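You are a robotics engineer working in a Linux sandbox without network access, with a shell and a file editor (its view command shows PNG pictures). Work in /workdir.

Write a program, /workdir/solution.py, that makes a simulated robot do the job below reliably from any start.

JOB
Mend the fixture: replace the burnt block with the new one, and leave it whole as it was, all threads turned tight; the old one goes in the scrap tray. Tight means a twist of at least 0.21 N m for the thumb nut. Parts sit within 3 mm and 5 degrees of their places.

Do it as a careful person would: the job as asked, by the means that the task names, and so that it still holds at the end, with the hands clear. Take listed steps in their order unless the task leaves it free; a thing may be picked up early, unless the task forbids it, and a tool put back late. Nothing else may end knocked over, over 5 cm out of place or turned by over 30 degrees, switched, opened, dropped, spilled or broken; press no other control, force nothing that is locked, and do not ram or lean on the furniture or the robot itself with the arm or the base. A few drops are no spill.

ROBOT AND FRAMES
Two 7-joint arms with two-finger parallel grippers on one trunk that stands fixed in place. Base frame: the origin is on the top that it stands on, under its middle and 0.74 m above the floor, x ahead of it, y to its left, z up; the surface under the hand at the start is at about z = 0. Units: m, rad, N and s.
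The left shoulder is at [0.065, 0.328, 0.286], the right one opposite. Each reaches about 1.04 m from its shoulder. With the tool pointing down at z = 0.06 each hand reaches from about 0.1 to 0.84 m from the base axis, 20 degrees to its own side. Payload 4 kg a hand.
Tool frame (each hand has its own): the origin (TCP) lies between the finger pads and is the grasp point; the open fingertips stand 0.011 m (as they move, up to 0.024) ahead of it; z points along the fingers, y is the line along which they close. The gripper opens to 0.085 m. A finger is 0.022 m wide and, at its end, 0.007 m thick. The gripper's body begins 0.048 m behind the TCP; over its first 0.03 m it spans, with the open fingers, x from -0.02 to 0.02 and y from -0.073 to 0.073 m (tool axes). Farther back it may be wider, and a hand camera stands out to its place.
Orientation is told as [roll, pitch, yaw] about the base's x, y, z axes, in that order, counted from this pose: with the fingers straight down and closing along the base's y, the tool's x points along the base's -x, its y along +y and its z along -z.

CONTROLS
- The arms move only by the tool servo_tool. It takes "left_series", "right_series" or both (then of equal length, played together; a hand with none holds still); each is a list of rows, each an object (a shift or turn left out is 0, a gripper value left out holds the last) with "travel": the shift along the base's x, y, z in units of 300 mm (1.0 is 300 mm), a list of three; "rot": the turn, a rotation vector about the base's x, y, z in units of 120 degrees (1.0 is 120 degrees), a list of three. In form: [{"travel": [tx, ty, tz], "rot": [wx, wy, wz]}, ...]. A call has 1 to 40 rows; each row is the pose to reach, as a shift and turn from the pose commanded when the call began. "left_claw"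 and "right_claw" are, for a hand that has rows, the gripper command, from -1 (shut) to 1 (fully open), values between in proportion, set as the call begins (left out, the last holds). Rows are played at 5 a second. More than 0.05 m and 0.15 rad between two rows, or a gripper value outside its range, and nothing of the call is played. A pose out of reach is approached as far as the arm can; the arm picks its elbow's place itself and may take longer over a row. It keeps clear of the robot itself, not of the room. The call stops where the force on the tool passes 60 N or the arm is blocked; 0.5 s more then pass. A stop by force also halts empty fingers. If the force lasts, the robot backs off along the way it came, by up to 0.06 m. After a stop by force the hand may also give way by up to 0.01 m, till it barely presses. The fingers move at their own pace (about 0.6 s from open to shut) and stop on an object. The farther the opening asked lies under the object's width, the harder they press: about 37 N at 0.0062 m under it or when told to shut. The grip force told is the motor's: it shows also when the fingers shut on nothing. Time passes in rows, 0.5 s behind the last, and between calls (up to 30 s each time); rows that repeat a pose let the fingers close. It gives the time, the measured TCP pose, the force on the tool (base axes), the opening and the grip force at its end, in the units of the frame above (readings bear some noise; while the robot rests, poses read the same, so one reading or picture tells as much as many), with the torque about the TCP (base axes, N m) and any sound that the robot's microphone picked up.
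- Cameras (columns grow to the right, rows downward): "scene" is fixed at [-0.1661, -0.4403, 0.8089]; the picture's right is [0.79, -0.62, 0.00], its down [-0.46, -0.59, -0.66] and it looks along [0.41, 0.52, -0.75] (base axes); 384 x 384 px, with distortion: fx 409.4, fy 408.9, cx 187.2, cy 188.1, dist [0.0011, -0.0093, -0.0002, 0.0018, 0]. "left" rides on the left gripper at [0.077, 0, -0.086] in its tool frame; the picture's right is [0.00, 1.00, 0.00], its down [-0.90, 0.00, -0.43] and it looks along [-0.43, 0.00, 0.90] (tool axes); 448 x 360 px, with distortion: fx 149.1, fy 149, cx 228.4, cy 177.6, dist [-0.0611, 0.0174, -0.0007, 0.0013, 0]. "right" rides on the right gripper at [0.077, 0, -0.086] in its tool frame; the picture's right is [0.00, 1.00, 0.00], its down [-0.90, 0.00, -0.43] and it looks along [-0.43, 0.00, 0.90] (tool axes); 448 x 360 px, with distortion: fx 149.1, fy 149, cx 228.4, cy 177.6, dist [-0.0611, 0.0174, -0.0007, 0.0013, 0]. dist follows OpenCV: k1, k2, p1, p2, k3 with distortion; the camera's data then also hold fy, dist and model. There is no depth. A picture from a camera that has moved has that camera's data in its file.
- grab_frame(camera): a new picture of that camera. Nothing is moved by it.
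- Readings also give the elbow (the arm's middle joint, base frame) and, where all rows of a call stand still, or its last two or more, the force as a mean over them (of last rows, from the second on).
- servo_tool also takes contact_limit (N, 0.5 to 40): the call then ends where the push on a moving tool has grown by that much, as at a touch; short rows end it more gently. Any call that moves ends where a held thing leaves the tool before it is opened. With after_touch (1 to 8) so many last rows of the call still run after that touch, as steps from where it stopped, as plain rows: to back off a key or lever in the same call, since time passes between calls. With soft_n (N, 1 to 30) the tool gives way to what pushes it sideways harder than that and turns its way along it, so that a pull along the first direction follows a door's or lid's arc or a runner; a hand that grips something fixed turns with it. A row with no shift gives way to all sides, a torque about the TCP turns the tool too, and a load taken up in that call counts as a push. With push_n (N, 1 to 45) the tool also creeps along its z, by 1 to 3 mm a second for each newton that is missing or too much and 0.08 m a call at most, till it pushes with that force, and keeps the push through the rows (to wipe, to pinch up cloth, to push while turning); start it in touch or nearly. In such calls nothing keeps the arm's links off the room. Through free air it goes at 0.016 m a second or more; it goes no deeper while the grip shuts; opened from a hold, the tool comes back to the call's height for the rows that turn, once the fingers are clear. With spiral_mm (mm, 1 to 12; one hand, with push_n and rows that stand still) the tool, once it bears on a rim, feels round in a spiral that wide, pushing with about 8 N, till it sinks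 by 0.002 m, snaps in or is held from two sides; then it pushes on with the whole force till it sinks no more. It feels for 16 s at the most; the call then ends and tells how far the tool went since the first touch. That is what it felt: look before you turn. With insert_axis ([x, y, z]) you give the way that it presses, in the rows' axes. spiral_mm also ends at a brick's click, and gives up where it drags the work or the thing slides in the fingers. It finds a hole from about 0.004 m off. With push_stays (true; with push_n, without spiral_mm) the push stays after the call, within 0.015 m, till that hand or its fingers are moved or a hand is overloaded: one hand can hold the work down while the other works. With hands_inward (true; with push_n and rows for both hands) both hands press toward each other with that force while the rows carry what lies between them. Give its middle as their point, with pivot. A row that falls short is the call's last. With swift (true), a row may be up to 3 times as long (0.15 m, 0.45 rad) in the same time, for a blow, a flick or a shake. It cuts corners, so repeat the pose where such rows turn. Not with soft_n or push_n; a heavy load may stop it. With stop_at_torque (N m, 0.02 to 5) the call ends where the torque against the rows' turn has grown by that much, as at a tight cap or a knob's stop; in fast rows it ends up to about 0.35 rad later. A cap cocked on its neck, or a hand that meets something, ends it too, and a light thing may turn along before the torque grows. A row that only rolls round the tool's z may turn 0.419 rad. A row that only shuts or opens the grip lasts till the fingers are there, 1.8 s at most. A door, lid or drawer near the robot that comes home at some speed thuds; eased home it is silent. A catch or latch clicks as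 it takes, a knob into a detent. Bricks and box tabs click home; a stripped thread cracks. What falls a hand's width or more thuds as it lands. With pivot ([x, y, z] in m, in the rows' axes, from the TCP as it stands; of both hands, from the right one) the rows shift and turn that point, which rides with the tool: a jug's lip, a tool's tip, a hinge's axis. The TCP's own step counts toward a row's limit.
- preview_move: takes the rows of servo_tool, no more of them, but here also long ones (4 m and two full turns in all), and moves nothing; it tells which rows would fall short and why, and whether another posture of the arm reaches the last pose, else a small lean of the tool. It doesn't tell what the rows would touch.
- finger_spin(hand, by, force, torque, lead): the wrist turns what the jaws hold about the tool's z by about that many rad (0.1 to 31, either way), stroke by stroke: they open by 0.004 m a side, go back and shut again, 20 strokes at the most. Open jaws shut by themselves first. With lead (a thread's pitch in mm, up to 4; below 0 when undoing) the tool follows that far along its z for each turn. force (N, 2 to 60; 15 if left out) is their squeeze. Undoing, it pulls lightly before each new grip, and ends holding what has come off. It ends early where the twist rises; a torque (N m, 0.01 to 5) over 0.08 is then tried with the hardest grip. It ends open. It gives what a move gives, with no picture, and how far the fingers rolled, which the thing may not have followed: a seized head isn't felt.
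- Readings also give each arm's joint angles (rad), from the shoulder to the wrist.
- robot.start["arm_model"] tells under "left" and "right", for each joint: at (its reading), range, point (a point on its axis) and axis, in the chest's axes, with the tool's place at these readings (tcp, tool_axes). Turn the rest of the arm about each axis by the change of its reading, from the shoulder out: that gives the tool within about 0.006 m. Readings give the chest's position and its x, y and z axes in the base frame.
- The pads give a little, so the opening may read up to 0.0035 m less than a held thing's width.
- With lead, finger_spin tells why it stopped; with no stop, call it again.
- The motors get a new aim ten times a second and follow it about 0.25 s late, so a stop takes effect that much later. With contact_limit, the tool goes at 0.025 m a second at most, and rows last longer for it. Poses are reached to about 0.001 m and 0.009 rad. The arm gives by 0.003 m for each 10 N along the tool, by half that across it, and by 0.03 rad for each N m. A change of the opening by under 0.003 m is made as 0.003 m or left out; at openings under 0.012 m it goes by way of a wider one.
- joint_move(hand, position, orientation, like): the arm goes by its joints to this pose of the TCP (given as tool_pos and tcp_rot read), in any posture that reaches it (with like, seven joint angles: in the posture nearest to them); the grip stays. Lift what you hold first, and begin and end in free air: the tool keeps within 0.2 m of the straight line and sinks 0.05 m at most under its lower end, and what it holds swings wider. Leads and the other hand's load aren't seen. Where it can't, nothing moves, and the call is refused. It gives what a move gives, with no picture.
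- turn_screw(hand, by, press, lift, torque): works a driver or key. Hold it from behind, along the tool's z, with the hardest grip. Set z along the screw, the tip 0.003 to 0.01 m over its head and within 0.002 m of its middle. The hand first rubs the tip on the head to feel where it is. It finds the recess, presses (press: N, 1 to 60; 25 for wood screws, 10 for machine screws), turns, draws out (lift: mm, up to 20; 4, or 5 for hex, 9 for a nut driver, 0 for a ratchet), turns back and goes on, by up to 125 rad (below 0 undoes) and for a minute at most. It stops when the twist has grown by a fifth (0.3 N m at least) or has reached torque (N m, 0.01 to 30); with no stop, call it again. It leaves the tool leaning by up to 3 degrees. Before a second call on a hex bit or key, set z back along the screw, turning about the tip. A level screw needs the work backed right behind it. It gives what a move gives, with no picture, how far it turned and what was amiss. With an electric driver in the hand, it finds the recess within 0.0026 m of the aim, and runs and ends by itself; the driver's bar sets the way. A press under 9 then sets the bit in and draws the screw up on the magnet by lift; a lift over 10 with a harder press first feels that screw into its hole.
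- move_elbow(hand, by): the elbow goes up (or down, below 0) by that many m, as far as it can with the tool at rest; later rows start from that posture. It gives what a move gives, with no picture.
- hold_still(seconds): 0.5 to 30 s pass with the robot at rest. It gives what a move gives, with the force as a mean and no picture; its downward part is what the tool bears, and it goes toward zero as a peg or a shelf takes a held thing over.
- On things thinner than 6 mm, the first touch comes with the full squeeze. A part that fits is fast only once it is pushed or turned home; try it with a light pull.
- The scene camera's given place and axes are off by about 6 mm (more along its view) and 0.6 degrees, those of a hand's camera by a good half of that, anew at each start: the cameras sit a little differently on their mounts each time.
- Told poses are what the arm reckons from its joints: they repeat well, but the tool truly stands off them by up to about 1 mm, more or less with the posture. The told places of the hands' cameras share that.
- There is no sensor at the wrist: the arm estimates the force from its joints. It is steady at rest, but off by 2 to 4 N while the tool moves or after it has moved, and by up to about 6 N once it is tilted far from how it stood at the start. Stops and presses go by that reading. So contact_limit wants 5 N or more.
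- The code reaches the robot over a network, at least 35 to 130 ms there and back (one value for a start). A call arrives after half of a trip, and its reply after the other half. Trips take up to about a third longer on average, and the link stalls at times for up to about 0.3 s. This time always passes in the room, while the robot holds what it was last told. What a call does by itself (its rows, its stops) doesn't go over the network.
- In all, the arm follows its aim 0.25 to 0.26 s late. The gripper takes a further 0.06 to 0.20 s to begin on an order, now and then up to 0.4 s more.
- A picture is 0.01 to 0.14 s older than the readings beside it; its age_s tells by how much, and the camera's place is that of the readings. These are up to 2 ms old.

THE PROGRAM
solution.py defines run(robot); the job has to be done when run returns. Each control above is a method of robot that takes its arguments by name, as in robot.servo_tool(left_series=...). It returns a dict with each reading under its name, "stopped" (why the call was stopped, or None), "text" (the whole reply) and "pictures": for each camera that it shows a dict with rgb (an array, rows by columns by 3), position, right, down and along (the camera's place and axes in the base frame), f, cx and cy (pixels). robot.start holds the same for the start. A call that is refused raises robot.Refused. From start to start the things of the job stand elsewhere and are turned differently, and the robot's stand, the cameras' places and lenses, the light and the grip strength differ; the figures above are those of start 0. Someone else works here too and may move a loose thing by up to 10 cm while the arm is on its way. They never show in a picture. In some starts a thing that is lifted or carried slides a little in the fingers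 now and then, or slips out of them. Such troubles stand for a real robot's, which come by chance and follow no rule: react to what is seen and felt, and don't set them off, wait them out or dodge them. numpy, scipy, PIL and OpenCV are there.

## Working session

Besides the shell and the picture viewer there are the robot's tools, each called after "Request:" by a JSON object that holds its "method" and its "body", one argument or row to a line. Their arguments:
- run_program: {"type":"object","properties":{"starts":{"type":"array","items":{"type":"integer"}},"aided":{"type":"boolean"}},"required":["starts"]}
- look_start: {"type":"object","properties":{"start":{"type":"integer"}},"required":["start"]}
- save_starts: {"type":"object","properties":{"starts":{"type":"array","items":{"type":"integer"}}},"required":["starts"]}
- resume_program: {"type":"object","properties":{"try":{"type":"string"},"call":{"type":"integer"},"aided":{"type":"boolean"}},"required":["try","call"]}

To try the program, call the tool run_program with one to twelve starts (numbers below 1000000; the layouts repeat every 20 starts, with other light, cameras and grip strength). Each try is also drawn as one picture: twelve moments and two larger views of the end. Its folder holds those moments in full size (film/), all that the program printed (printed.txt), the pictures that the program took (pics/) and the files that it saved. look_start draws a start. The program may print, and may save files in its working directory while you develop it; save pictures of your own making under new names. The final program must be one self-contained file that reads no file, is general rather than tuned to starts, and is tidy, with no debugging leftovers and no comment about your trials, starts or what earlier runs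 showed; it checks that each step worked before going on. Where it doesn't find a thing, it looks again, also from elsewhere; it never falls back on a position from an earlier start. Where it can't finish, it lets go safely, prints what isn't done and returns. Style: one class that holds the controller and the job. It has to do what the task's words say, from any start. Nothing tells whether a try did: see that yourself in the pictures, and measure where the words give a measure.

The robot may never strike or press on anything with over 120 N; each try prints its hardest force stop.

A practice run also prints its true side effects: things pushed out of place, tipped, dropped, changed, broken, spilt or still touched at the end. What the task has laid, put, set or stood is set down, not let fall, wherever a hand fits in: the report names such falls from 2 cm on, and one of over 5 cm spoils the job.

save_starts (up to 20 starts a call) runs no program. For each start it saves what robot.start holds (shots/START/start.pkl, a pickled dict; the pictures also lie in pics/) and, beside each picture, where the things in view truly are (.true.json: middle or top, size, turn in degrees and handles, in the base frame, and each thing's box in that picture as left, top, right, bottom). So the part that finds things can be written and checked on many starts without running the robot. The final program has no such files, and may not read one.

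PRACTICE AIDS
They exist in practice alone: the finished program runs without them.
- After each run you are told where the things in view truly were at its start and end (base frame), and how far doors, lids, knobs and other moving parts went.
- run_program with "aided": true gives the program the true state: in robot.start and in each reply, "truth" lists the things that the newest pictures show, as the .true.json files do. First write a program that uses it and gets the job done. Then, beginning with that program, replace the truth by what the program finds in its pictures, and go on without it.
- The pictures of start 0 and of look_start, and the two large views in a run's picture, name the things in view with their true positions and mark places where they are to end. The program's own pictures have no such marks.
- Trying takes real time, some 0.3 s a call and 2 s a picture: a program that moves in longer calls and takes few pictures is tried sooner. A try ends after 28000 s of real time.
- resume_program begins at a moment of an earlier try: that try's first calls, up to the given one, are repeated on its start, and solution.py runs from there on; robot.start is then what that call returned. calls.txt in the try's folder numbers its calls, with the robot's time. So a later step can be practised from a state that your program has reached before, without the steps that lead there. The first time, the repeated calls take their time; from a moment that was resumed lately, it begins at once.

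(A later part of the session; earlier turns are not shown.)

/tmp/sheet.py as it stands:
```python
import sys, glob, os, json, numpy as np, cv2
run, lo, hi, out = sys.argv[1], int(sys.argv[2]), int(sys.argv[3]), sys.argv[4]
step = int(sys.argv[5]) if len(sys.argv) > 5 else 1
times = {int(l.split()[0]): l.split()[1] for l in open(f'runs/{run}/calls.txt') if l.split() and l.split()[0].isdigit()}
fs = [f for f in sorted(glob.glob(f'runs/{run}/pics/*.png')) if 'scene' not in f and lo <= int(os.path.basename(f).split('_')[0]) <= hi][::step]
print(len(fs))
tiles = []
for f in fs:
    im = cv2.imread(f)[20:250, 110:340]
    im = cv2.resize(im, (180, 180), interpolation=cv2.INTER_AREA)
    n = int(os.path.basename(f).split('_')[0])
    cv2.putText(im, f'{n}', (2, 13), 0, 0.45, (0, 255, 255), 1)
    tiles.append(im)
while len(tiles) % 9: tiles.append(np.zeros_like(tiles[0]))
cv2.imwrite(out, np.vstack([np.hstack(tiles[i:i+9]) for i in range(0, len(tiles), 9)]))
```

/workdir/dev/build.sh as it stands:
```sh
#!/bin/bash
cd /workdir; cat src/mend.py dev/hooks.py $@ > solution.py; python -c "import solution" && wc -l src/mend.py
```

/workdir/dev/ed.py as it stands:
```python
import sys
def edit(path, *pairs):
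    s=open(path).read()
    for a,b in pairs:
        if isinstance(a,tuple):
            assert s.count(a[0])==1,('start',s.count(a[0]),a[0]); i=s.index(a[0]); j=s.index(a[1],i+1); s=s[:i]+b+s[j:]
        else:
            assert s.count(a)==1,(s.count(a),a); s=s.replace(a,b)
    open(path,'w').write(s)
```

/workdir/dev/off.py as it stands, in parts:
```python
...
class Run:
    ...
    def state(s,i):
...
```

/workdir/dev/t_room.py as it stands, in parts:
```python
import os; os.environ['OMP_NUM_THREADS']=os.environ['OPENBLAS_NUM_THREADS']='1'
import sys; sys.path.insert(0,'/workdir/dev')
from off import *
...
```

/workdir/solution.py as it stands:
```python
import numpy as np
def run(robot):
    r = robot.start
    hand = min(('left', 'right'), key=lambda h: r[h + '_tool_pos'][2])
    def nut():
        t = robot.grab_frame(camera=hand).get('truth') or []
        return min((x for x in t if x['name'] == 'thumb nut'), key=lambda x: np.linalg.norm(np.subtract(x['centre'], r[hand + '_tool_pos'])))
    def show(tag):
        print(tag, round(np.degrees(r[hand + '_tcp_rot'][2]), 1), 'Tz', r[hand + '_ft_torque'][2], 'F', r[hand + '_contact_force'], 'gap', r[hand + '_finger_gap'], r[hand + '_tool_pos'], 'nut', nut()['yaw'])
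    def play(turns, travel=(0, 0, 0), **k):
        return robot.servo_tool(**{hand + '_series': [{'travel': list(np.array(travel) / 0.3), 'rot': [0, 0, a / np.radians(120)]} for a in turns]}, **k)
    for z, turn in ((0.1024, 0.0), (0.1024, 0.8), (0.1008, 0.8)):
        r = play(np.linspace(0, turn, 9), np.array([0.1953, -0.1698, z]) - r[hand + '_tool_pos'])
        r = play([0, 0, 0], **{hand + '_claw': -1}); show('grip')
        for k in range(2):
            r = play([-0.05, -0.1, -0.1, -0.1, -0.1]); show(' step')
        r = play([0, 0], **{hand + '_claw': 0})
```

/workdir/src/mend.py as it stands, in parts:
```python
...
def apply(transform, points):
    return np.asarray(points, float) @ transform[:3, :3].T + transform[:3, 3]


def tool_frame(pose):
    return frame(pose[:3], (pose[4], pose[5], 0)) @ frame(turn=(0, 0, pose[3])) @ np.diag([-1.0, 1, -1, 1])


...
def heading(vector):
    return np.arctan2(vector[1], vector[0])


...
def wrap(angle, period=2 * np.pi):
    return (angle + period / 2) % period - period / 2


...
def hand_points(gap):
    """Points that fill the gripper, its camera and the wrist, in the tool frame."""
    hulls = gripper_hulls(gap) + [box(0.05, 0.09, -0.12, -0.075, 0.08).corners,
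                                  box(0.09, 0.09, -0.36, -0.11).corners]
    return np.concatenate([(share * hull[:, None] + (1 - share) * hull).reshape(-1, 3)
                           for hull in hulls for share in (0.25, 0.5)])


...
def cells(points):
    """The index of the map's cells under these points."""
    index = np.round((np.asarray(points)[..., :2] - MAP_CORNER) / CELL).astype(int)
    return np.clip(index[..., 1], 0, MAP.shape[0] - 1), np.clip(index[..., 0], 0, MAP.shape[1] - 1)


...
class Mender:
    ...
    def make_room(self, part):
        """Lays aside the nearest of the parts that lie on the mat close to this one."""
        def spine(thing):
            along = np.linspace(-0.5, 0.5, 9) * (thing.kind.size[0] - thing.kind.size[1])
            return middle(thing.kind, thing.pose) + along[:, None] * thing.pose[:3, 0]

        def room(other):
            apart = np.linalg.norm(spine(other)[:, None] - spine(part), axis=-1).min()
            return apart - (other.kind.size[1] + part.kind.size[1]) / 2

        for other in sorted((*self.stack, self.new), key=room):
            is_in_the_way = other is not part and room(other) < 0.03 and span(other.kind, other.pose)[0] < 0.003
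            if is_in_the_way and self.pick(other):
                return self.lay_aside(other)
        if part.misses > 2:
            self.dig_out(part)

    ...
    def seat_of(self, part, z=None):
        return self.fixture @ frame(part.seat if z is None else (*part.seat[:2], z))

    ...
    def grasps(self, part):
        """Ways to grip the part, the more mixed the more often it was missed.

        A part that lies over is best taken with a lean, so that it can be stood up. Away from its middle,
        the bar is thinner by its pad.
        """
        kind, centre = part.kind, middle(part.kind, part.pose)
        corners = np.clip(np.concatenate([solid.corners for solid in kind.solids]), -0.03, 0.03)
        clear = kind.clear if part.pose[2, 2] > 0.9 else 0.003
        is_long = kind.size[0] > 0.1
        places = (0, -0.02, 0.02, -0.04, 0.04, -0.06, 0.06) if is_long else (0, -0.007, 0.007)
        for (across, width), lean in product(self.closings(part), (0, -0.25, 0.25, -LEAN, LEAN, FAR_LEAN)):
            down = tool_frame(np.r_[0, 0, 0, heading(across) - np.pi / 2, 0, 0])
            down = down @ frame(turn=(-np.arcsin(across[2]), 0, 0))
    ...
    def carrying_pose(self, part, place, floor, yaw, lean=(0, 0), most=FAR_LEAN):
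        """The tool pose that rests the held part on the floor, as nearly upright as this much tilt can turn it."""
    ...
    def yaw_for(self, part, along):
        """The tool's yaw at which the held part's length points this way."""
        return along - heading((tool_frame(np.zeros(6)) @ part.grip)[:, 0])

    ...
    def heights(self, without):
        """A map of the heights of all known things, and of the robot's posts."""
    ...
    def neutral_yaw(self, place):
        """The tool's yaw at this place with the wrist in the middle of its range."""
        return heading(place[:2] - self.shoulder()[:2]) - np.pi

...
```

Request:
{"method": "resume_program", "body": {
  "try": "038_start197",
  "call": 803,
  "aided": true
}}

```text
start 197: the program ran to its end; ended at 1466 s after 24 calls; force stops 0; side effects: none; picture: runs/042_start197/film.png
truly, at the start (base frame, m): new block middle [0.282, -0.093, 0.013], turned 81.0 degrees; nest plate middle [0.195, -0.23, 0.033], turned 90.0 degrees; bridge bar middle [0.195, -0.23, 0.065], turned 90.0 degrees; white sleeve middle [0.195, -0.29, 0.051], turned 90.0 degrees; white sleeve middle [0.195, -0.17, 0.051], turned 90.0 degrees; thumb nut middle [0.195, -0.29, 0.083], turned 90.0 degrees; thumb nut middle [0.195, -0.17, 0.083], turned 90.0 degrees; burnt block middle [0.195, -0.23, 0.025], turned 90.0 degrees; scrap tray top [0.255, 0.1, 0.004], turned 87.0 degrees
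truly, at the end (base frame, m): new block middle [0.195, -0.23, 0.025], turned 90.0 degrees; nest plate middle [0.195, -0.23, 0.033], turned 90.0 degrees; bridge bar middle [0.195, -0.231, 0.065], turned 90.0 degrees; white sleeve middle [0.195, -0.29, 0.051], turned 70.0 degrees; white sleeve middle [0.195, -0.17, 0.051], turned 61.0 degrees; thumb nut middle [0.195, -0.29, 0.083], turned -96.0 degrees; thumb nut middle [0.195, -0.17, 0.083], turned -142.0 degrees; burnt block middle [0.256, 0.099, 0.017], turned 121.0 degrees; scrap tray top [0.255, 0.1, 0.004], turned 87.0 degrees; scrap tray middle [0.255, 0.1, 0.014], turned 87.0 degrees; fixture leaflet middle [-0.102, -0.286, 0.133], turned 92.0 degrees
grip 105.9 Tz -0.15 F [-2.0, 2.7, 0.6] gap 0.0276 [0.1952, -0.1695, 0.1021] nut -141.0
 step 100.8 Tz 0.38 F [-0.9, -0.4, -0.3] gap 0.0285 [0.1955, -0.1702, 0.102] nut -142.0
 step 94.8 Tz 0.44 F [-0.4, 1.2, -0.8] gap 0.0291 [0.1955, -0.17, 0.1019] nut -142.0
grip 140.4 Tz 0.21 F [-0.7, 0.2, -0.3] gap 0.0291 [0.1954, -0.1698, 0.1028] nut -142.0
 step 134.9 Tz 0.23 F [0.3, -1.7, -0.9] gap 0.0297 [0.1953, -0.1699, 0.1027] nut -142.0
 step 128.8 Tz 0.15 F [-0.4, 1.4, 0.4] gap 0.03 [0.1949, -0.1694, 0.1027] nut -142.0
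grip 174.5 Tz 0.07 F [0.4, 1.5, -0.3] gap 0.03 [0.1957, -0.17, 0.101] nut -142.0
 step 168.9 Tz 0.11 F [-0.2, 0.2, 0.1] gap 0.03 [0.196, -0.1701, 0.1005] nut -142.0
 step 162.9 Tz -0.21 F [-0.5, 0.1, -0.2] gap 0.0297 [0.1957, -0.1701, 0.1003] nut -142.0
```

```bash
cd /workdir && cat > /tmp/e.py <<'EOF'
import sys; sys.path.insert(0,'/workdir/dev')
from ed import edit
edit('/workdir/src/mend.py',
('''        """Lays aside the nearest of the parts that lie on the mat close to this one."""
''','''        """Lays aside the nearest of the parts that lie on the mat close to this one, or else digs it out."""
'''),
('''        A part that lies over is best taken with a lean, so that it can be stood up. Away from its middle,
        the bar is thinner by its pad.
''','''        A part that lies over is best taken with a lean, so that it can be stood up. Where room is short, it is
        taken off its middle; there the bar is thinner by its pad.
'''))
EOF
python /tmp/e.py; cp src/mend.py solution.py; cp src/mend.py dev/mend_043.py; python -c "import solution"; awk 'length>120' solution.py | wc -l; python -m pyflakes solution.py 2>&1 | head -3; grep -n "truth\|open(\|pickle" solution.py | head
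```

```text
0
python3.13: No module named pyflakes
```

Request:
{"method": "run_program", "body": {
  "starts": [210,211,212,213,214,215,216,217,218,219]
}}

```text
start 210: the program ran to its end; ended at 1074 s after 569 calls; force stops 0; side effects: none; picture: runs/043_start210/film.png
truly, at the start (base frame, m): new block middle [0.08, 0.118, 0.013], turned 18.0 degrees; nest plate middle [0.205, 0.23, 0.033], turned -90.0 degrees; bridge bar middle [0.205, 0.23, 0.065], turned -90.0 degrees; white sleeve middle [0.205, 0.29, 0.051], turned -90.0 degrees; white sleeve middle [0.205, 0.17, 0.051], turned -90.0 degrees; thumb nut middle [0.205, 0.29, 0.083], turned -90.0 degrees; thumb nut middle [0.205, 0.17, 0.083], turned -90.0 degrees; burnt block middle [0.205, 0.23, 0.025], turned -90.0 degrees; scrap tray top [0.232, -0.053, 0.004], turned 173.0 degrees; fixture leaflet middle [0.489, 0.291, 0.133], turned -91.0 degrees; scrap tray middle [0.232, -0.053, 0.014], turned 173.0 degrees
truly, at the end (base frame, m): new block middle [0.205, 0.23, 0.025], turned 90.0 degrees; nest plate middle [0.205, 0.23, 0.033], turned -90.0 degrees; bridge bar middle [0.204, 0.23, 0.065], turned -90.0 degrees; white sleeve middle [0.205, 0.291, 0.051], turned -78.0 degrees; white sleeve middle [0.205, 0.171, 0.051], turned -74.0 degrees; thumb nut middle [0.205, 0.29, 0.083], turned 78.0 degrees; thumb nut middle [0.205, 0.17, 0.083], turned 114.0 degrees; burnt block middle [0.232, -0.051, 0.017], turned -112.0 degrees; scrap tray top [0.232, -0.053, 0.004], turned 173.0 degrees; scrap tray middle [0.232, -0.053, 0.014], turned 173.0 degrees

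start 211: the program ran to its end; ended at 1076 s after 576 calls; force stops 0; side effects: none; picture: runs/043_start211/film.png
truly, at the start (base frame, m): nest plate middle [0.155, 0.13, 0.033], turned -90.0 degrees; bridge bar middle [0.155, 0.13, 0.065], turned -90.0 degrees; white sleeve middle [0.155, 0.19, 0.051], turned -90.0 degrees; white sleeve middle [0.155, 0.07, 0.051], turned -90.0 degrees; thumb nut middle [0.155, 0.19, 0.083], turned -90.0 degrees; thumb nut middle [0.155, 0.07, 0.083], turned -90.0 degrees; scrap tray top [0.217, -0.137, 0.004], turned 116.0 degrees; fixture leaflet middle [0.455, 0.124, 0.133], turned -93.0 degrees; scrap tray middle [0.217, -0.137, 0.014], turned 116.0 degrees
truly, at the end (base frame, m): new block middle [0.155, 0.13, 0.025], turned -90.0 degrees; nest plate middle [0.155, 0.131, 0.033], turned -90.0 degrees; bridge bar middle [0.155, 0.13, 0.065], turned -90.0 degrees; white sleeve middle [0.155, 0.19, 0.051], turned -101.0 degrees; white sleeve middle [0.155, 0.07, 0.051], turned -76.0 degrees; thumb nut middle [0.155, 0.19, 0.083], turned 165.0 degrees; thumb nut middle [0.155, 0.07, 0.083], turned 26.0 degrees; burnt block middle [0.218, -0.14, 0.017], turned -121.0 degrees; scrap tray top [0.217, -0.137, 0.004], turned 116.0 degrees; scrap tray middle [0.217, -0.137, 0.014], turned 116.0 degrees; fixture leaflet middle [0.455, 0.124, 0.133], turned -93.0 degrees

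start 212: the program ran to its end; ended at 1168 s after 625 calls; force stops 0; side effects: none; picture: runs/043_start212/film.png
truly, at the start (base frame, m): new block middle [0.141, -0.022, 0.013], turned -131.0 degrees; nest plate middle [0.105, 0.13, 0.033], turned -90.0 degrees; bridge bar middle [0.105, 0.13, 0.065], turned -90.0 degrees; white sleeve middle [0.105, 0.19, 0.051], turned -90.0 degrees; white sleeve middle [0.105, 0.07, 0.051], turned -90.0 degrees; thumb nut middle [0.105, 0.19, 0.083], turned -90.0 degrees; thumb nut middle [0.105, 0.07, 0.083], turned -90.0 degrees; burnt block middle [0.105, 0.13, 0.025], turned -90.0 degrees; scrap tray top [0.045, -0.2, 0.004], turned -93.0 degrees; fixture leaflet middle [0.338, 0.143, 0.133], turned -86.0 degrees
truly, at the end (base frame, m): new block middle [0.105, 0.13, 0.025], turned -90.0 degrees; nest plate middle [0.105, 0.13, 0.033], turned -90.0 degrees; bridge bar middle [0.105, 0.13, 0.065], turned -90.0 degrees; white sleeve middle [0.105, 0.19, 0.051], turned -51.0 degrees; white sleeve middle [0.105, 0.07, 0.051], turned -110.0 degrees; thumb nut middle [0.105, 0.19, 0.083], turned -103.0 degrees; thumb nut middle [0.105, 0.07, 0.083], turned 61.0 degrees; burnt block middle [0.045, -0.181, 0.017], turned -91.0 degrees; scrap tray top [0.045, -0.2, 0.004], turned -93.0 degrees; scrap tray middle [0.045, -0.2, 0.014], turned -93.0 degrees

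start 213: the program ran to its end; ended at 605 s after 351 calls; force stops 0; side effects: none; picture: runs/043_start213/film.png
truly, at the start (base frame, m): new block middle [0.201, 0.025, 0.013], turned 158.0 degrees; nest plate middle [0.155, 0.18, 0.033], turned -90.0 degrees; bridge bar middle [0.155, 0.18, 0.065], turned -90.0 degrees; white sleeve middle [0.155, 0.24, 0.051], turned -90.0 degrees; white sleeve middle [0.155, 0.12, 0.051], turned -90.0 degrees; thumb nut middle [0.155, 0.24, 0.083], turned -90.0 degrees; thumb nut middle [0.155, 0.12, 0.083], turned -90.0 degrees; scrap tray top [0.095, -0.15, 0.004], turned -93.0 degrees; fixture leaflet middle [0.438, 0.185, 0.133], turned -86.0 degrees
truly, at the end (base frame, m): new block middle [0.261, 0.23, 0.013], turned -90.0 degrees; nest plate middle [0.33, -0.23, 0.005], turned -180.0 degrees; bridge bar middle [0.29, -0.15, 0.011], turned -180.0 degrees; white sleeve middle [0.24, 0.06, 0.015], turned -45.0 degrees; white sleeve middle [0.23, -0.03, 0.015], turned -91.0 degrees; thumb nut middle [0.18, -0.04, 0.008], turned 141.0 degrees; thumb nut middle [0.24, -0.081, 0.008], turned 56.0 degrees; burnt block middle [0.096, -0.148, 0.017], turned -129.0 degrees; scrap tray top [0.095, -0.15, 0.004], turned -93.0 degrees; fixture leaflet middle [0.438, 0.185, 0.133], turned -86.0 degrees
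Stopped: there is no room to fit the new block. Not done: fit a new block; fit a nest plate; fit a sleeve; fit a sleeve; fit a bridge bar; fit a thumb nut; fit a thumb nut; check the finished job

start 214: the program ran to its end; ended at 1009 s after 509 calls; force stops 0; side effects: none; picture: runs/043_start214/film.png
truly, at the start (base frame, m): new block middle [0.175, -0.083, 0.013], turned -111.0 degrees; nest plate middle [0.205, 0.13, 0.033], turned -90.0 degrees; bridge bar middle [0.205, 0.13, 0.065], turned -90.0 degrees; white sleeve middle [0.205, 0.19, 0.051], turned -90.0 degrees; white sleeve middle [0.205, 0.07, 0.051], turned -90.0 degrees; thumb nut middle [0.205, 0.19, 0.083], turned -90.0 degrees; thumb nut middle [0.205, 0.07, 0.083], turned -90.0 degrees; scrap tray top [0.145, -0.2, 0.004], turned -93.0 degrees; fixture leaflet middle [0.444, 0.226, 0.133], turned -88.0 degrees; scrap tray middle [0.145, -0.2, 0.014], turned -93.0 degrees
truly, at the end (base frame, m): new block middle [0.205, 0.13, 0.025], turned -90.0 degrees; nest plate middle [0.205, 0.13, 0.033], turned -90.0 degrees; bridge bar middle [0.205, 0.131, 0.065], turned -90.0 degrees; white sleeve middle [0.205, 0.191, 0.051], turned -86.0 degrees; white sleeve middle [0.205, 0.07, 0.051], turned -88.0 degrees; thumb nut middle [0.205, 0.19, 0.083], turned 91.0 degrees; thumb nut middle [0.205, 0.07, 0.083], turned 46.0 degrees; burnt block middle [0.151, -0.199, 0.017], turned -118.0 degrees; scrap tray top [0.145, -0.2, 0.004], turned -93.0 degrees; scrap tray middle [0.145, -0.2, 0.014], turned -93.0 degrees

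start 215: the program ran to its end; ended at 964 s after 504 calls; force stops 0; side effects: none; picture: runs/043_start215/film.png
truly, at the start (base frame, m): new block middle [0.305, 0.113, 0.013], turned 67.0 degrees; nest plate middle [0.205, 0.08, 0.033], turned -90.0 degrees; bridge bar middle [0.205, 0.08, 0.065], turned -90.0 degrees; white sleeve middle [0.205, 0.14, 0.051], turned -90.0 degrees; white sleeve middle [0.205, 0.02, 0.051], turned -90.0 degrees; thumb nut middle [0.205, 0.14, 0.083], turned -90.0 degrees; thumb nut middle [0.205, 0.02, 0.083], turned -90.0 degrees; burnt block middle [0.205, 0.08, 0.025], turned -90.0 degrees; scrap tray top [0.243, -0.159, 0.004], turned -26.0 degrees; fixture leaflet middle [0.474, 0.168, 0.133], turned -82.0 degrees; scrap tray middle [0.243, -0.159, 0.014], turned -26.0 degrees
truly, at the end (base frame, m): new block middle [0.205, 0.08, 0.025], turned 90.0 degrees; nest plate middle [0.205, 0.08, 0.033], turned -90.0 degrees; bridge bar middle [0.205, 0.08, 0.065], turned -90.0 degrees; white sleeve middle [0.205, 0.141, 0.051], turned -85.0 degrees; white sleeve middle [0.205, 0.02, 0.051], turned -75.0 degrees; thumb nut middle [0.205, 0.14, 0.083], turned 122.0 degrees; thumb nut middle [0.205, 0.02, 0.083], turned 50.0 degrees; burnt block middle [0.242, -0.159, 0.017], turned -137.0 degrees; scrap tray top [0.243, -0.159, 0.004], turned -26.0 degrees; scrap tray middle [0.243, -0.159, 0.014], turned -26.0 degrees

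start 216: the program ran to its end; ended at 989 s after 509 calls; force stops 0; side effects: none; picture: runs/043_start216/film.png
truly, at the start (base frame, m): new block middle [0.268, -0.123, 0.013], turned -134.0 degrees; nest plate middle [0.205, 0.13, 0.033], turned -90.0 degrees; bridge bar middle [0.205, 0.13, 0.065], turned -90.0 degrees; white sleeve middle [0.205, 0.19, 0.051], turned -90.0 degrees; white sleeve middle [0.205, 0.07, 0.051], turned -90.0 degrees; thumb nut middle [0.205, 0.19, 0.083], turned -90.0 degrees; thumb nut middle [0.205, 0.07, 0.083], turned -90.0 degrees; burnt block middle [0.205, 0.13, 0.025], turned -90.0 degrees; scrap tray top [0.145, -0.2, 0.004], turned -93.0 degrees; fixture leaflet middle [0.47, 0.225, 0.133], turned -78.0 degrees; scrap tray middle [0.145, -0.2, 0.014], turned -93.0 degrees
truly, at the end (base frame, m): new block middle [0.205, 0.13, 0.025], turned -90.0 degrees; nest plate middle [0.205, 0.131, 0.033], turned -90.0 degrees; bridge bar middle [0.205, 0.131, 0.065], turned -90.0 degrees; white sleeve middle [0.205, 0.07, 0.051], turned -83.0 degrees; thumb nut middle [0.205, 0.19, 0.083], turned 24.0 degrees; thumb nut middle [0.205, 0.07, 0.083], turned 13.0 degrees; burnt block middle [0.14, -0.198, 0.017], turned -118.0 degrees; scrap tray top [0.145, -0.2, 0.004], turned -93.0 degrees; scrap tray middle [0.145, -0.2, 0.014], turned -93.0 degrees

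start 217: the program ran to its end; ended at 288 s after 190 calls; force stops 0; side effects: none; picture: runs/043_start217/film.png
truly, at the start (base frame, m): new block middle [0.282, -0.093, 0.013], turned 81.0 degrees; nest plate middle [0.195, -0.23, 0.033], turned 90.0 degrees; bridge bar middle [0.195, -0.23, 0.065], turned 90.0 degrees; white sleeve middle [0.195, -0.29, 0.051], turned 90.0 degrees; white sleeve middle [0.195, -0.17, 0.051], turned 90.0 degrees; thumb nut middle [0.195, -0.29, 0.083], turned 90.0 degrees; thumb nut middle [0.195, -0.17, 0.083], turned 90.0 degrees; scrap tray top [0.255, 0.1, 0.004], turned 87.0 degrees; scrap tray middle [0.255, 0.1, 0.014], turned 87.0 degrees
truly, at the end (base frame, m): new block middle [0.282, -0.093, 0.013], turned 81.0 degrees; nest plate middle [0.195, -0.23, 0.033], turned 90.0 degrees; bridge bar middle [0.195, -0.23, 0.065], turned 90.0 degrees; white sleeve middle [0.195, -0.29, 0.051], turned 90.0 degrees; white sleeve middle [0.195, -0.17, 0.051], turned 90.0 degrees; thumb nut middle [0.195, -0.29, 0.083], turned 90.0 degrees; thumb nut middle [0.3, -0.22, 0.008], turned -53.0 degrees; scrap tray top [0.255, 0.1, 0.004], turned 87.0 degrees; fixture leaflet middle [-0.102, -0.286, 0.133], turned 92.0 degrees
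Stopped: the thumb nut could not be brought to its place. Not done: take off a thumb nut; take off a bridge bar; take off a sleeve; take off a sleeve; take off a nest plate; put the burnt block in the tray; fit a new block; fit a nest plate; fit a sleeve; fit a sleeve; fit a bridge bar; fit a thumb nut; fit a thumb nut; check the finished job

start 218: the program ran to its end; ended at 1025 s after 532 calls; force stops 0; side effects: none; picture: runs/043_start218/film.png
truly, at the start (base frame, m): new block middle [0.239, 0.074, 0.013], turned -136.0 degrees; nest plate middle [0.205, 0.23, 0.033], turned -90.0 degrees; bridge bar middle [0.205, 0.23, 0.065], turned -90.0 degrees; white sleeve middle [0.205, 0.29, 0.051], turned -90.0 degrees; white sleeve middle [0.205, 0.17, 0.051], turned -90.0 degrees; thumb nut middle [0.205, 0.29, 0.083], turned -90.0 degrees; thumb nut middle [0.205, 0.17, 0.083], turned -90.0 degrees; scrap tray top [0.145, -0.1, 0.004], turned -93.0 degrees; fixture leaflet middle [0.441, 0.221, 0.133], turned -86.0 degrees; scrap tray middle [0.145, -0.1, 0.014], turned -93.0 degrees
truly, at the end (base frame, m): new block middle [0.205, 0.23, 0.025], turned -90.0 degrees; nest plate middle [0.205, 0.23, 0.033], turned -90.0 degrees; bridge bar middle [0.205, 0.23, 0.065], turned -90.0 degrees; white sleeve middle [0.205, 0.29, 0.051], turned -83.0 degrees; white sleeve middle [0.204, 0.17, 0.051], turned -73.0 degrees; thumb nut middle [0.205, 0.29, 0.083], turned 50.0 degrees; thumb nut middle [0.205, 0.17, 0.083], turned 20.0 degrees; burnt block middle [0.146, -0.082, 0.017], turned -99.0 degrees; scrap tray top [0.145, -0.1, 0.004], turned -93.0 degrees; scrap tray middle [0.145, -0.1, 0.014], turned -93.0 degrees

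start 219: the program ran to its end; ended at 1025 s after 518 calls; force stops 0; side effects: none; picture: runs/043_start219/film.png
truly, at the start (base frame, m): new block middle [0.125, 0.227, 0.013], turned -84.0 degrees; nest plate middle [0.205, 0.13, 0.033], turned -90.0 degrees; bridge bar middle [0.205, 0.13, 0.065], turned -90.0 degrees; white sleeve middle [0.205, 0.19, 0.051], turned -90.0 degrees; thumb nut middle [0.205, 0.19, 0.083], turned -90.0 degrees; thumb nut middle [0.205, 0.07, 0.083], turned -90.0 degrees; burnt block middle [0.205, 0.13, 0.025], turned -90.0 degrees; scrap tray top [0.207, -0.156, 0.004], turned 125.0 degrees; fixture leaflet middle [0.461, 0.255, 0.133], turned -77.0 degrees; scrap tray middle [0.207, -0.156, 0.014], turned 125.0 degrees
truly, at the end (base frame, m): new block middle [0.205, 0.13, 0.025], turned 91.0 degrees; nest plate middle [0.205, 0.13, 0.033], turned -90.0 degrees; bridge bar middle [0.205, 0.131, 0.065], turned -90.0 degrees; white sleeve middle [0.205, 0.071, 0.051], turned -114.0 degrees; thumb nut middle [0.205, 0.19, 0.083], turned 2.0 degrees; thumb nut middle [0.205, 0.07, 0.083], turned 99.0 degrees; burnt block middle [0.206, -0.154, 0.017], turned -120.0 degrees; scrap tray top [0.207, -0.156, 0.004], turned 125.0 degrees; scrap tray middle [0.207, -0.156, 0.014], turned 125.0 degrees
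```

```bash
cd /workdir; python /tmp/sheet.py 043_start213 325 400 /tmp/a.png; python /tmp/sheet.py 043_start217 118 260 /tmp/b.png 2; python -c "
import cv2,numpy as np
cv2.imwrite('/tmp/c.png',np.vstack([cv2.imread('/tmp/a.png'),cv2.imread('/tmp/b.png')]))"; tail -32 runs/043_start213/calls.txt | awk '{printf "%s:%s ", $1, substr($4,1,5)}'; echo; sed -n 110,150p runs/043_start217/calls.txt | awk '{printf "%s:%s:%s ", $1, $2, substr($4,1,5)}'
```

```text
15
8
320:servo 321:servo 322:servo 323:servo 324:servo 325:servo 326:servo 327:servo 328:servo 329:grab_ 330:grab_ 331:previ 332:servo 333:grab_ 334:previ 335:servo 336:servo 337:grab_ 338:servo 339:servo 340:servo 341:servo 342:previ 343:servo 344:grab_ 345:servo 346:servo 347:servo 348:servo 349:servo 350:servo 351:servo 
110:221.2:servo 111:222.2:servo 112:222.3:grab_ 113:223.4:servo 114:224.5:servo 115:225.3:servo 116:226.3:servo 117:227.1:servo 118:227.2:grab_ 119:228.4:servo 120:229.4:servo 121:230.2:servo 122:231.3:servo 123:232.1:servo 124:232.2:grab_ 125:233.3:servo 126:234.4:servo 127:235.2:servo 128:236.2:servo 129:237.0:servo 130:237.2:grab_ 131:238.3:servo 132:239.3:servo 133:240.2:servo 134:241.2:servo 135:242.0:servo 136:242.1:grab_ 137:243.2:servo 138:244.3:servo 139:245.1:servo 140:246.1:servo 141:246.9:servo 142:247.0:grab_ 143:248.2:servo 144:249.2:servo 145:250.0:servo 146:251.1:servo 147:251.9:servo 148:252.0:grab_ 149:253.1:servo 150:254.2:servo 
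```

View /tmp/c.png

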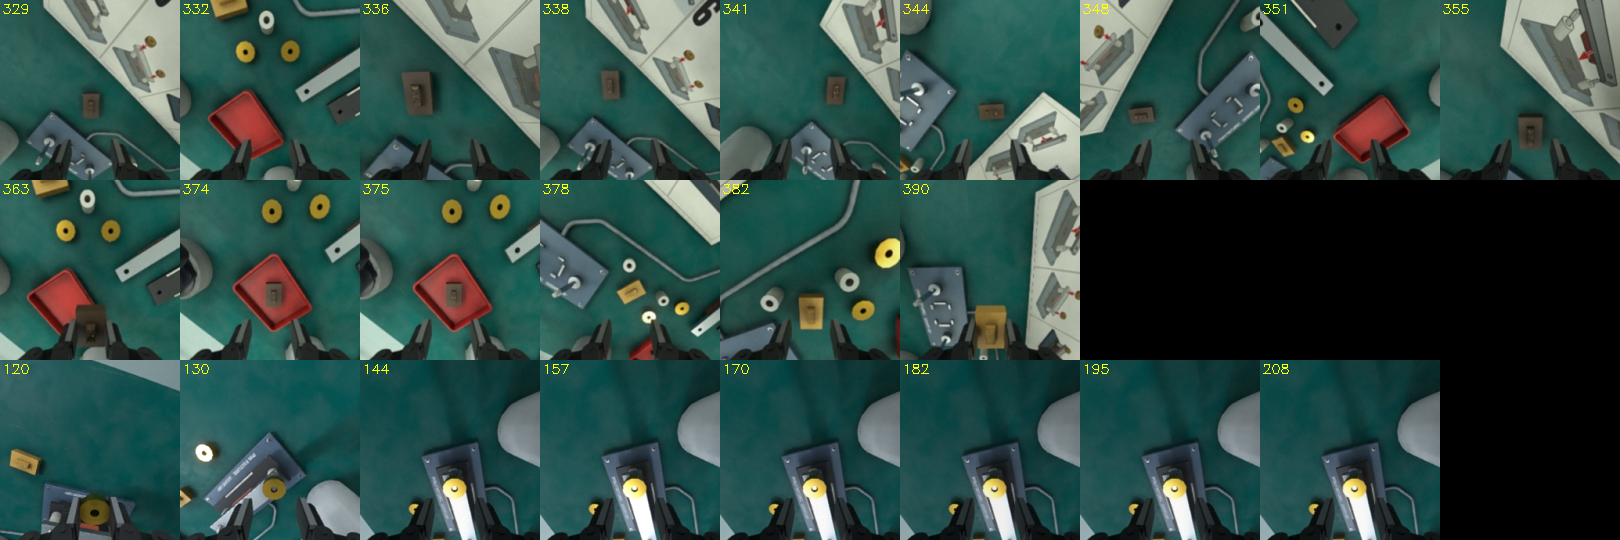

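```bash
cd /workdir && dev/build.sh
```

```text
1423 src/mend.py
```

Request:
{"method": "run_program", "body": {
  "starts": [213,217]
}}

```text
start 213: the program ran to its end; ended at 1100 s after 607 calls; force stops 0; side effects: none; picture: runs/044_start213/film.png
truly, at the start (base frame, m): new block middle [0.201, 0.025, 0.013], turned 158.0 degrees; nest plate middle [0.155, 0.18, 0.033], turned -90.0 degrees; bridge bar middle [0.155, 0.18, 0.065], turned -90.0 degrees; white sleeve middle [0.155, 0.24, 0.051], turned -90.0 degrees; white sleeve middle [0.155, 0.12, 0.051], turned -90.0 degrees; thumb nut middle [0.155, 0.24, 0.083], turned -90.0 degrees; thumb nut middle [0.155, 0.12, 0.083], turned -90.0 degrees; scrap tray top [0.095, -0.15, 0.004], turned -93.0 degrees; fixture leaflet middle [0.438, 0.185, 0.133], turned -86.0 degrees
truly, at the end (base frame, m): new block middle [0.155, 0.18, 0.025], turned 90.0 degrees; nest plate middle [0.155, 0.18, 0.033], turned -90.0 degrees; bridge bar middle [0.155, 0.18, 0.065], turned -90.0 degrees; white sleeve middle [0.155, 0.239, 0.051], turned -105.0 degrees; white sleeve middle [0.155, 0.12, 0.051], turned -83.0 degrees; thumb nut middle [0.155, 0.24, 0.083], turned 92.0 degrees; thumb nut middle [0.155, 0.12, 0.083], turned 12.0 degrees; burnt block middle [0.095, -0.152, 0.017], turned -71.0 degrees; scrap tray top [0.095, -0.15, 0.004], turned -93.0 degrees; scrap tray middle [0.095, -0.15, 0.014], turned -93.0 degrees

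start 217: the program ran to its end; ended at 288 s after 189 calls; force stops 0; side effects: none; picture: runs/044_start217/film.png
truly, at the start (base frame, m): new block middle [0.282, -0.093, 0.013], turned 81.0 degrees; nest plate middle [0.195, -0.23, 0.033], turned 90.0 degrees; bridge bar middle [0.195, -0.23, 0.065], turned 90.0 degrees; white sleeve middle [0.195, -0.29, 0.051], turned 90.0 degrees; white sleeve middle [0.195, -0.17, 0.051], turned 90.0 degrees; thumb nut middle [0.195, -0.29, 0.083], turned 90.0 degrees; thumb nut middle [0.195, -0.17, 0.083], turned 90.0 degrees; scrap tray top [0.255, 0.1, 0.004], turned 87.0 degrees; scrap tray middle [0.255, 0.1, 0.014], turned 87.0 degrees
truly, at the end (base frame, m): new block middle [0.282, -0.093, 0.013], turned 81.0 degrees; nest plate middle [0.195, -0.23, 0.033], turned 90.0 degrees; bridge bar middle [0.195, -0.23, 0.065], turned 90.0 degrees; white sleeve middle [0.195, -0.29, 0.051], turned 90.0 degrees; white sleeve middle [0.195, -0.17, 0.051], turned 90.0 degrees; thumb nut middle [0.195, -0.29, 0.083], turned 90.0 degrees; thumb nut middle [0.3, -0.22, 0.008], turned -53.0 degrees; scrap tray top [0.255, 0.1, 0.004], turned 87.0 degrees; fixture leaflet middle [-0.102, -0.286, 0.133], turned 92.0 degrees
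Stopped: the thumb nut could not be brought to its place. Not done: take off a thumb nut; take off a bridge bar; take off a sleeve; take off a sleeve; take off a nest plate; put the burnt block in the tray; fit a new block; fit a nest plate; fit a sleeve; fit a sleeve; fit a bridge bar; fit a thumb nut; fit a thumb nut; check the finished job
```

```bash
cd /workdir && cp src/mend.py solution.py; grep FIXTURE runs/044*/out.txt | cut -c1-140; awk '$1>196 && $1<228' runs/044_start217/out.txt | sed -E 's/  */ /g' | cut -c1-330 | grep -v " fit " | head -30; cat > /tmp/t.py <<'EOF'
import sys; sys.path.insert(0,'/workdir/dev')
from off import *
R=Run('044_start213'); i=[i for i,l in enumerate(R.L) if l['doing']==('sits_true',7)][0]
m,v,l=R.state(i); p=m.held; seat=m.seat_of(p)[:3,3]; H=m.heights([p]); print(p.grip[:3,3]*1000)
for k in range(2):
    pose=m.carrying_pose(p,seat,0.012,m.yaw_for(p,heading(m.fixture[:,0]))+k*np.pi)
    for dx in (-.004,-.002,0,.002,.004):
        q=pose.copy(); q[:3]+=dx*tool_frame(pose)[:3,0]
        pts=apply(tool_frame(q),hand_points(0.044)); bad=pts[:,2]<=H[cells(pts)]
        print(k,dx,'twist',round(wrap(pose[3]-m.neutral_yaw(pose)),2),'z',round(pose[2],4),bad.sum(),np.unique(H[cells(pts)][bad]),'margin',round((pts[:,2]-H[cells(pts)]).min(),4))
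EOF
python /tmp/t.py
```

```text
runs/044_start213/out.txt:  44.4  FIXTURE [154.3 179.8] 90.25 cam [1.5 -2.5 -1.0] [-0.29 0.24 -0.05] no truth
runs/044_start217/out.txt:  46.4  FIXTURE [195.0 -230.2] 90.04 cam [-1.6 0.2 14.8] [-0.18 -0.22 0.34] no truth
 198.1 . 13 to [195.0 -170.2 110.0] [-2.10 0.00 0.00] err [-0.1 0.3 -0.4] [-0 3 1] F [1 -1 -0] gap [27.5] q [1.8 0.9 1.0 1.6 -0.8 1.2 -1.7] el 0.55 
 198.1 > comes_loose 
 199.1 . 2 to [195.0 -170.2 114.0] [-2.10 0.00 0.00] err [-0.3 0.1 0.1] [-2 1 2] F [1 -0 -2] gap [27.5] q [1.9 0.9 1.0 1.6 -0.8 1.2 -1.7] el 0.55 
 201.2 . 5 to [195.0 -170.2 145.0] [-2.10 0.00 0.00] err [-0.2 -0.1 0.1] [-2 1 2] F [-1 0 -1] gap [27.5] q [1.9 0.8 1.0 1.5 -0.7 1.2 -1.8] el 0.57 
 201.2 > lay_aside thumb nut
 203.8 . 9 to [300.2 -220.0 145.0] [-2.89 0.00 0.00] err [-0.1 -0.1 -0.5] [5 -2 1] F [-0 -0 -1] gap [27.5] q [1.5 0.9 0.8 1.2 -0.6 1.3 -1.0] el 0.54 
 203.8 > spot_is_free thumb nut
 203.8 LOOK 22
 203.8 > set_down thumb nut
 205.1 . 3 to [300.2 -220.0 76.1] [-2.89 0.00 0.00] err [-0.1 -0.3 -0.2] [-4 -2 1] F [1 -1 0] gap [27.5] q [1.5 1.0 0.7 1.2 -0.7 1.2 -1.0] el 0.51 
 207.6 . 8 to [300.2 -220.0 36.1] [-2.89 0.00 0.00] err [-0.5 0.2 -0.1] [-4 -2 1] F [-0 -1 1] gap [27.5] q [1.5 1.0 0.7 1.3 -0.7 1.1 -1.0] el 0.49 
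 209.4 . 6 to [300.2 -220.0 23.1] [-2.89 0.00 0.00] err [-0.3 -0.1 2.1] [-3 -2 1] F [-1 1 5] gap [27.5] q [1.5 1.1 0.7 1.3 -0.7 1.1 -1.0] el 0.49 
 210.7 . 1 to [300.2 -220.0 24.7] [-2.89 0.00 0.00] err [-0.4 -0.2 -0.4] [-3 -2 1] F [-0 0 1] gap [43.9] q [1.5 1.1 0.7 1.3 -0.7 1.1 -1.0] el 0.49 
 212.5 . 6 to [300.2 -220.0 145.0] [-2.89 0.00 0.00] err [0.5 0.6 0.0] [-3 -2 1] F [-0 0 0] gap [43.9] q [1.5 0.9 0.8 1.2 -0.6 1.3 -1.0] el 0.54 
 212.5 > find thumb nut
 212.5 LOOK 23
 212.5 > take_off thumb nut
 212.5 > find thumb nut
 215.8 . 11 to [195.1 -290.2 145.0] [-3.87 0.00 0.00] err [-0.2 0.5 -0.5] [1 2 4] F [2 -0 2] gap [43.9] q [1.6 0.9 0.6 1.0 -0.5 1.3 -0.4] el 0.53 
 215.8 LOOK 24
 215.8 > pick thumb nut
 215.8 > unscrew thumb nut
 218.4 . 9 to [195.1 -290.2 145.0] [-4.95 0.00 0.00] err [0.7 0.6 -0.4] [-1 2 -4] F [3 -1 0] gap [40.8] q [1.3 0.9 -0.2 0.9 0.2 1.3 0.4] el 0.54 
 219.2 . 9 to [195.1 -290.2 101.5] [-4.95 0.00 0.00] err [0.8 0.6 43.2] [-1 2 -4] F [3 -0 0] gap [40.8] q [1.3 0.9 -0.2 0.9 0.2 1.3 0.4] el 0.54 STOP None ['left hand out of reach, approached as far as the arm can: row 1 (row 1: the arm would meet the other arm; short by 0.005 m and 0.0 rad)']
 220.2 . 2 to [195.9 -289.6 142.3] [-4.95 0.00 -0.00] err [0.0 0.0 2.3] [0 0 0] F [3 -0 0] gap [40.8] q [1.3 0.9 -0.2 0.9 0.2 1.3 0.4] el 0.54 
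 221.1 . 1 to [195.9 -289.6 142.3] [-4.95 0.00 -0.00] err [0.0 0.0 2.3] [0 0 0] F [3 -0 0] gap [40.8] q [1.3 0.9 -0.2 0.9 0.2 1.3 0.4] el 0.54 
 221.1 < unscrew FALSE
 221.1 < pick FALSE
 222.1 . 2 to [195.9 -289.6 145.0] [-4.95 0.00 -0.00] err [0.1 0.0 1.6] [0 0 0] F [2 -0 -0] gap [40.8] q [1.3 0.9 -0.2 0.9 0.2 1.3 0.4] el 0.54 
 222.1 > find thumb nut
[-0.6   0.   27.88]
0 -0.004 twist -2.96 z 0.0399 0 [] margin 0.0065
0 -0.002 twist -2.96 z 0.0399 0 [] margin 0.0065
0 0 twist -2.96 z 0.0399 0 [] margin 0.0065
0 0.002 twist -2.96 z 0.0399 0 [] margin 0.0065
0 0.004 twist -2.96 z 0.0399 0 [] margin 0.0065
1 -0.004 twist 0.18 z 0.0399 0 [] margin 0.0065
1 -0.002 twist 0.18 z 0.0399 0 [] margin 0.0065
1 0 twist 0.18 z 0.0399 0 [] margin 0.0065
1 0.002 twist 0.18 z 0.0399 8 [0.7] margin -0.5851
1 0.004 twist 0.18 z 0.0399 8 [0.7] margin -0.5851
```

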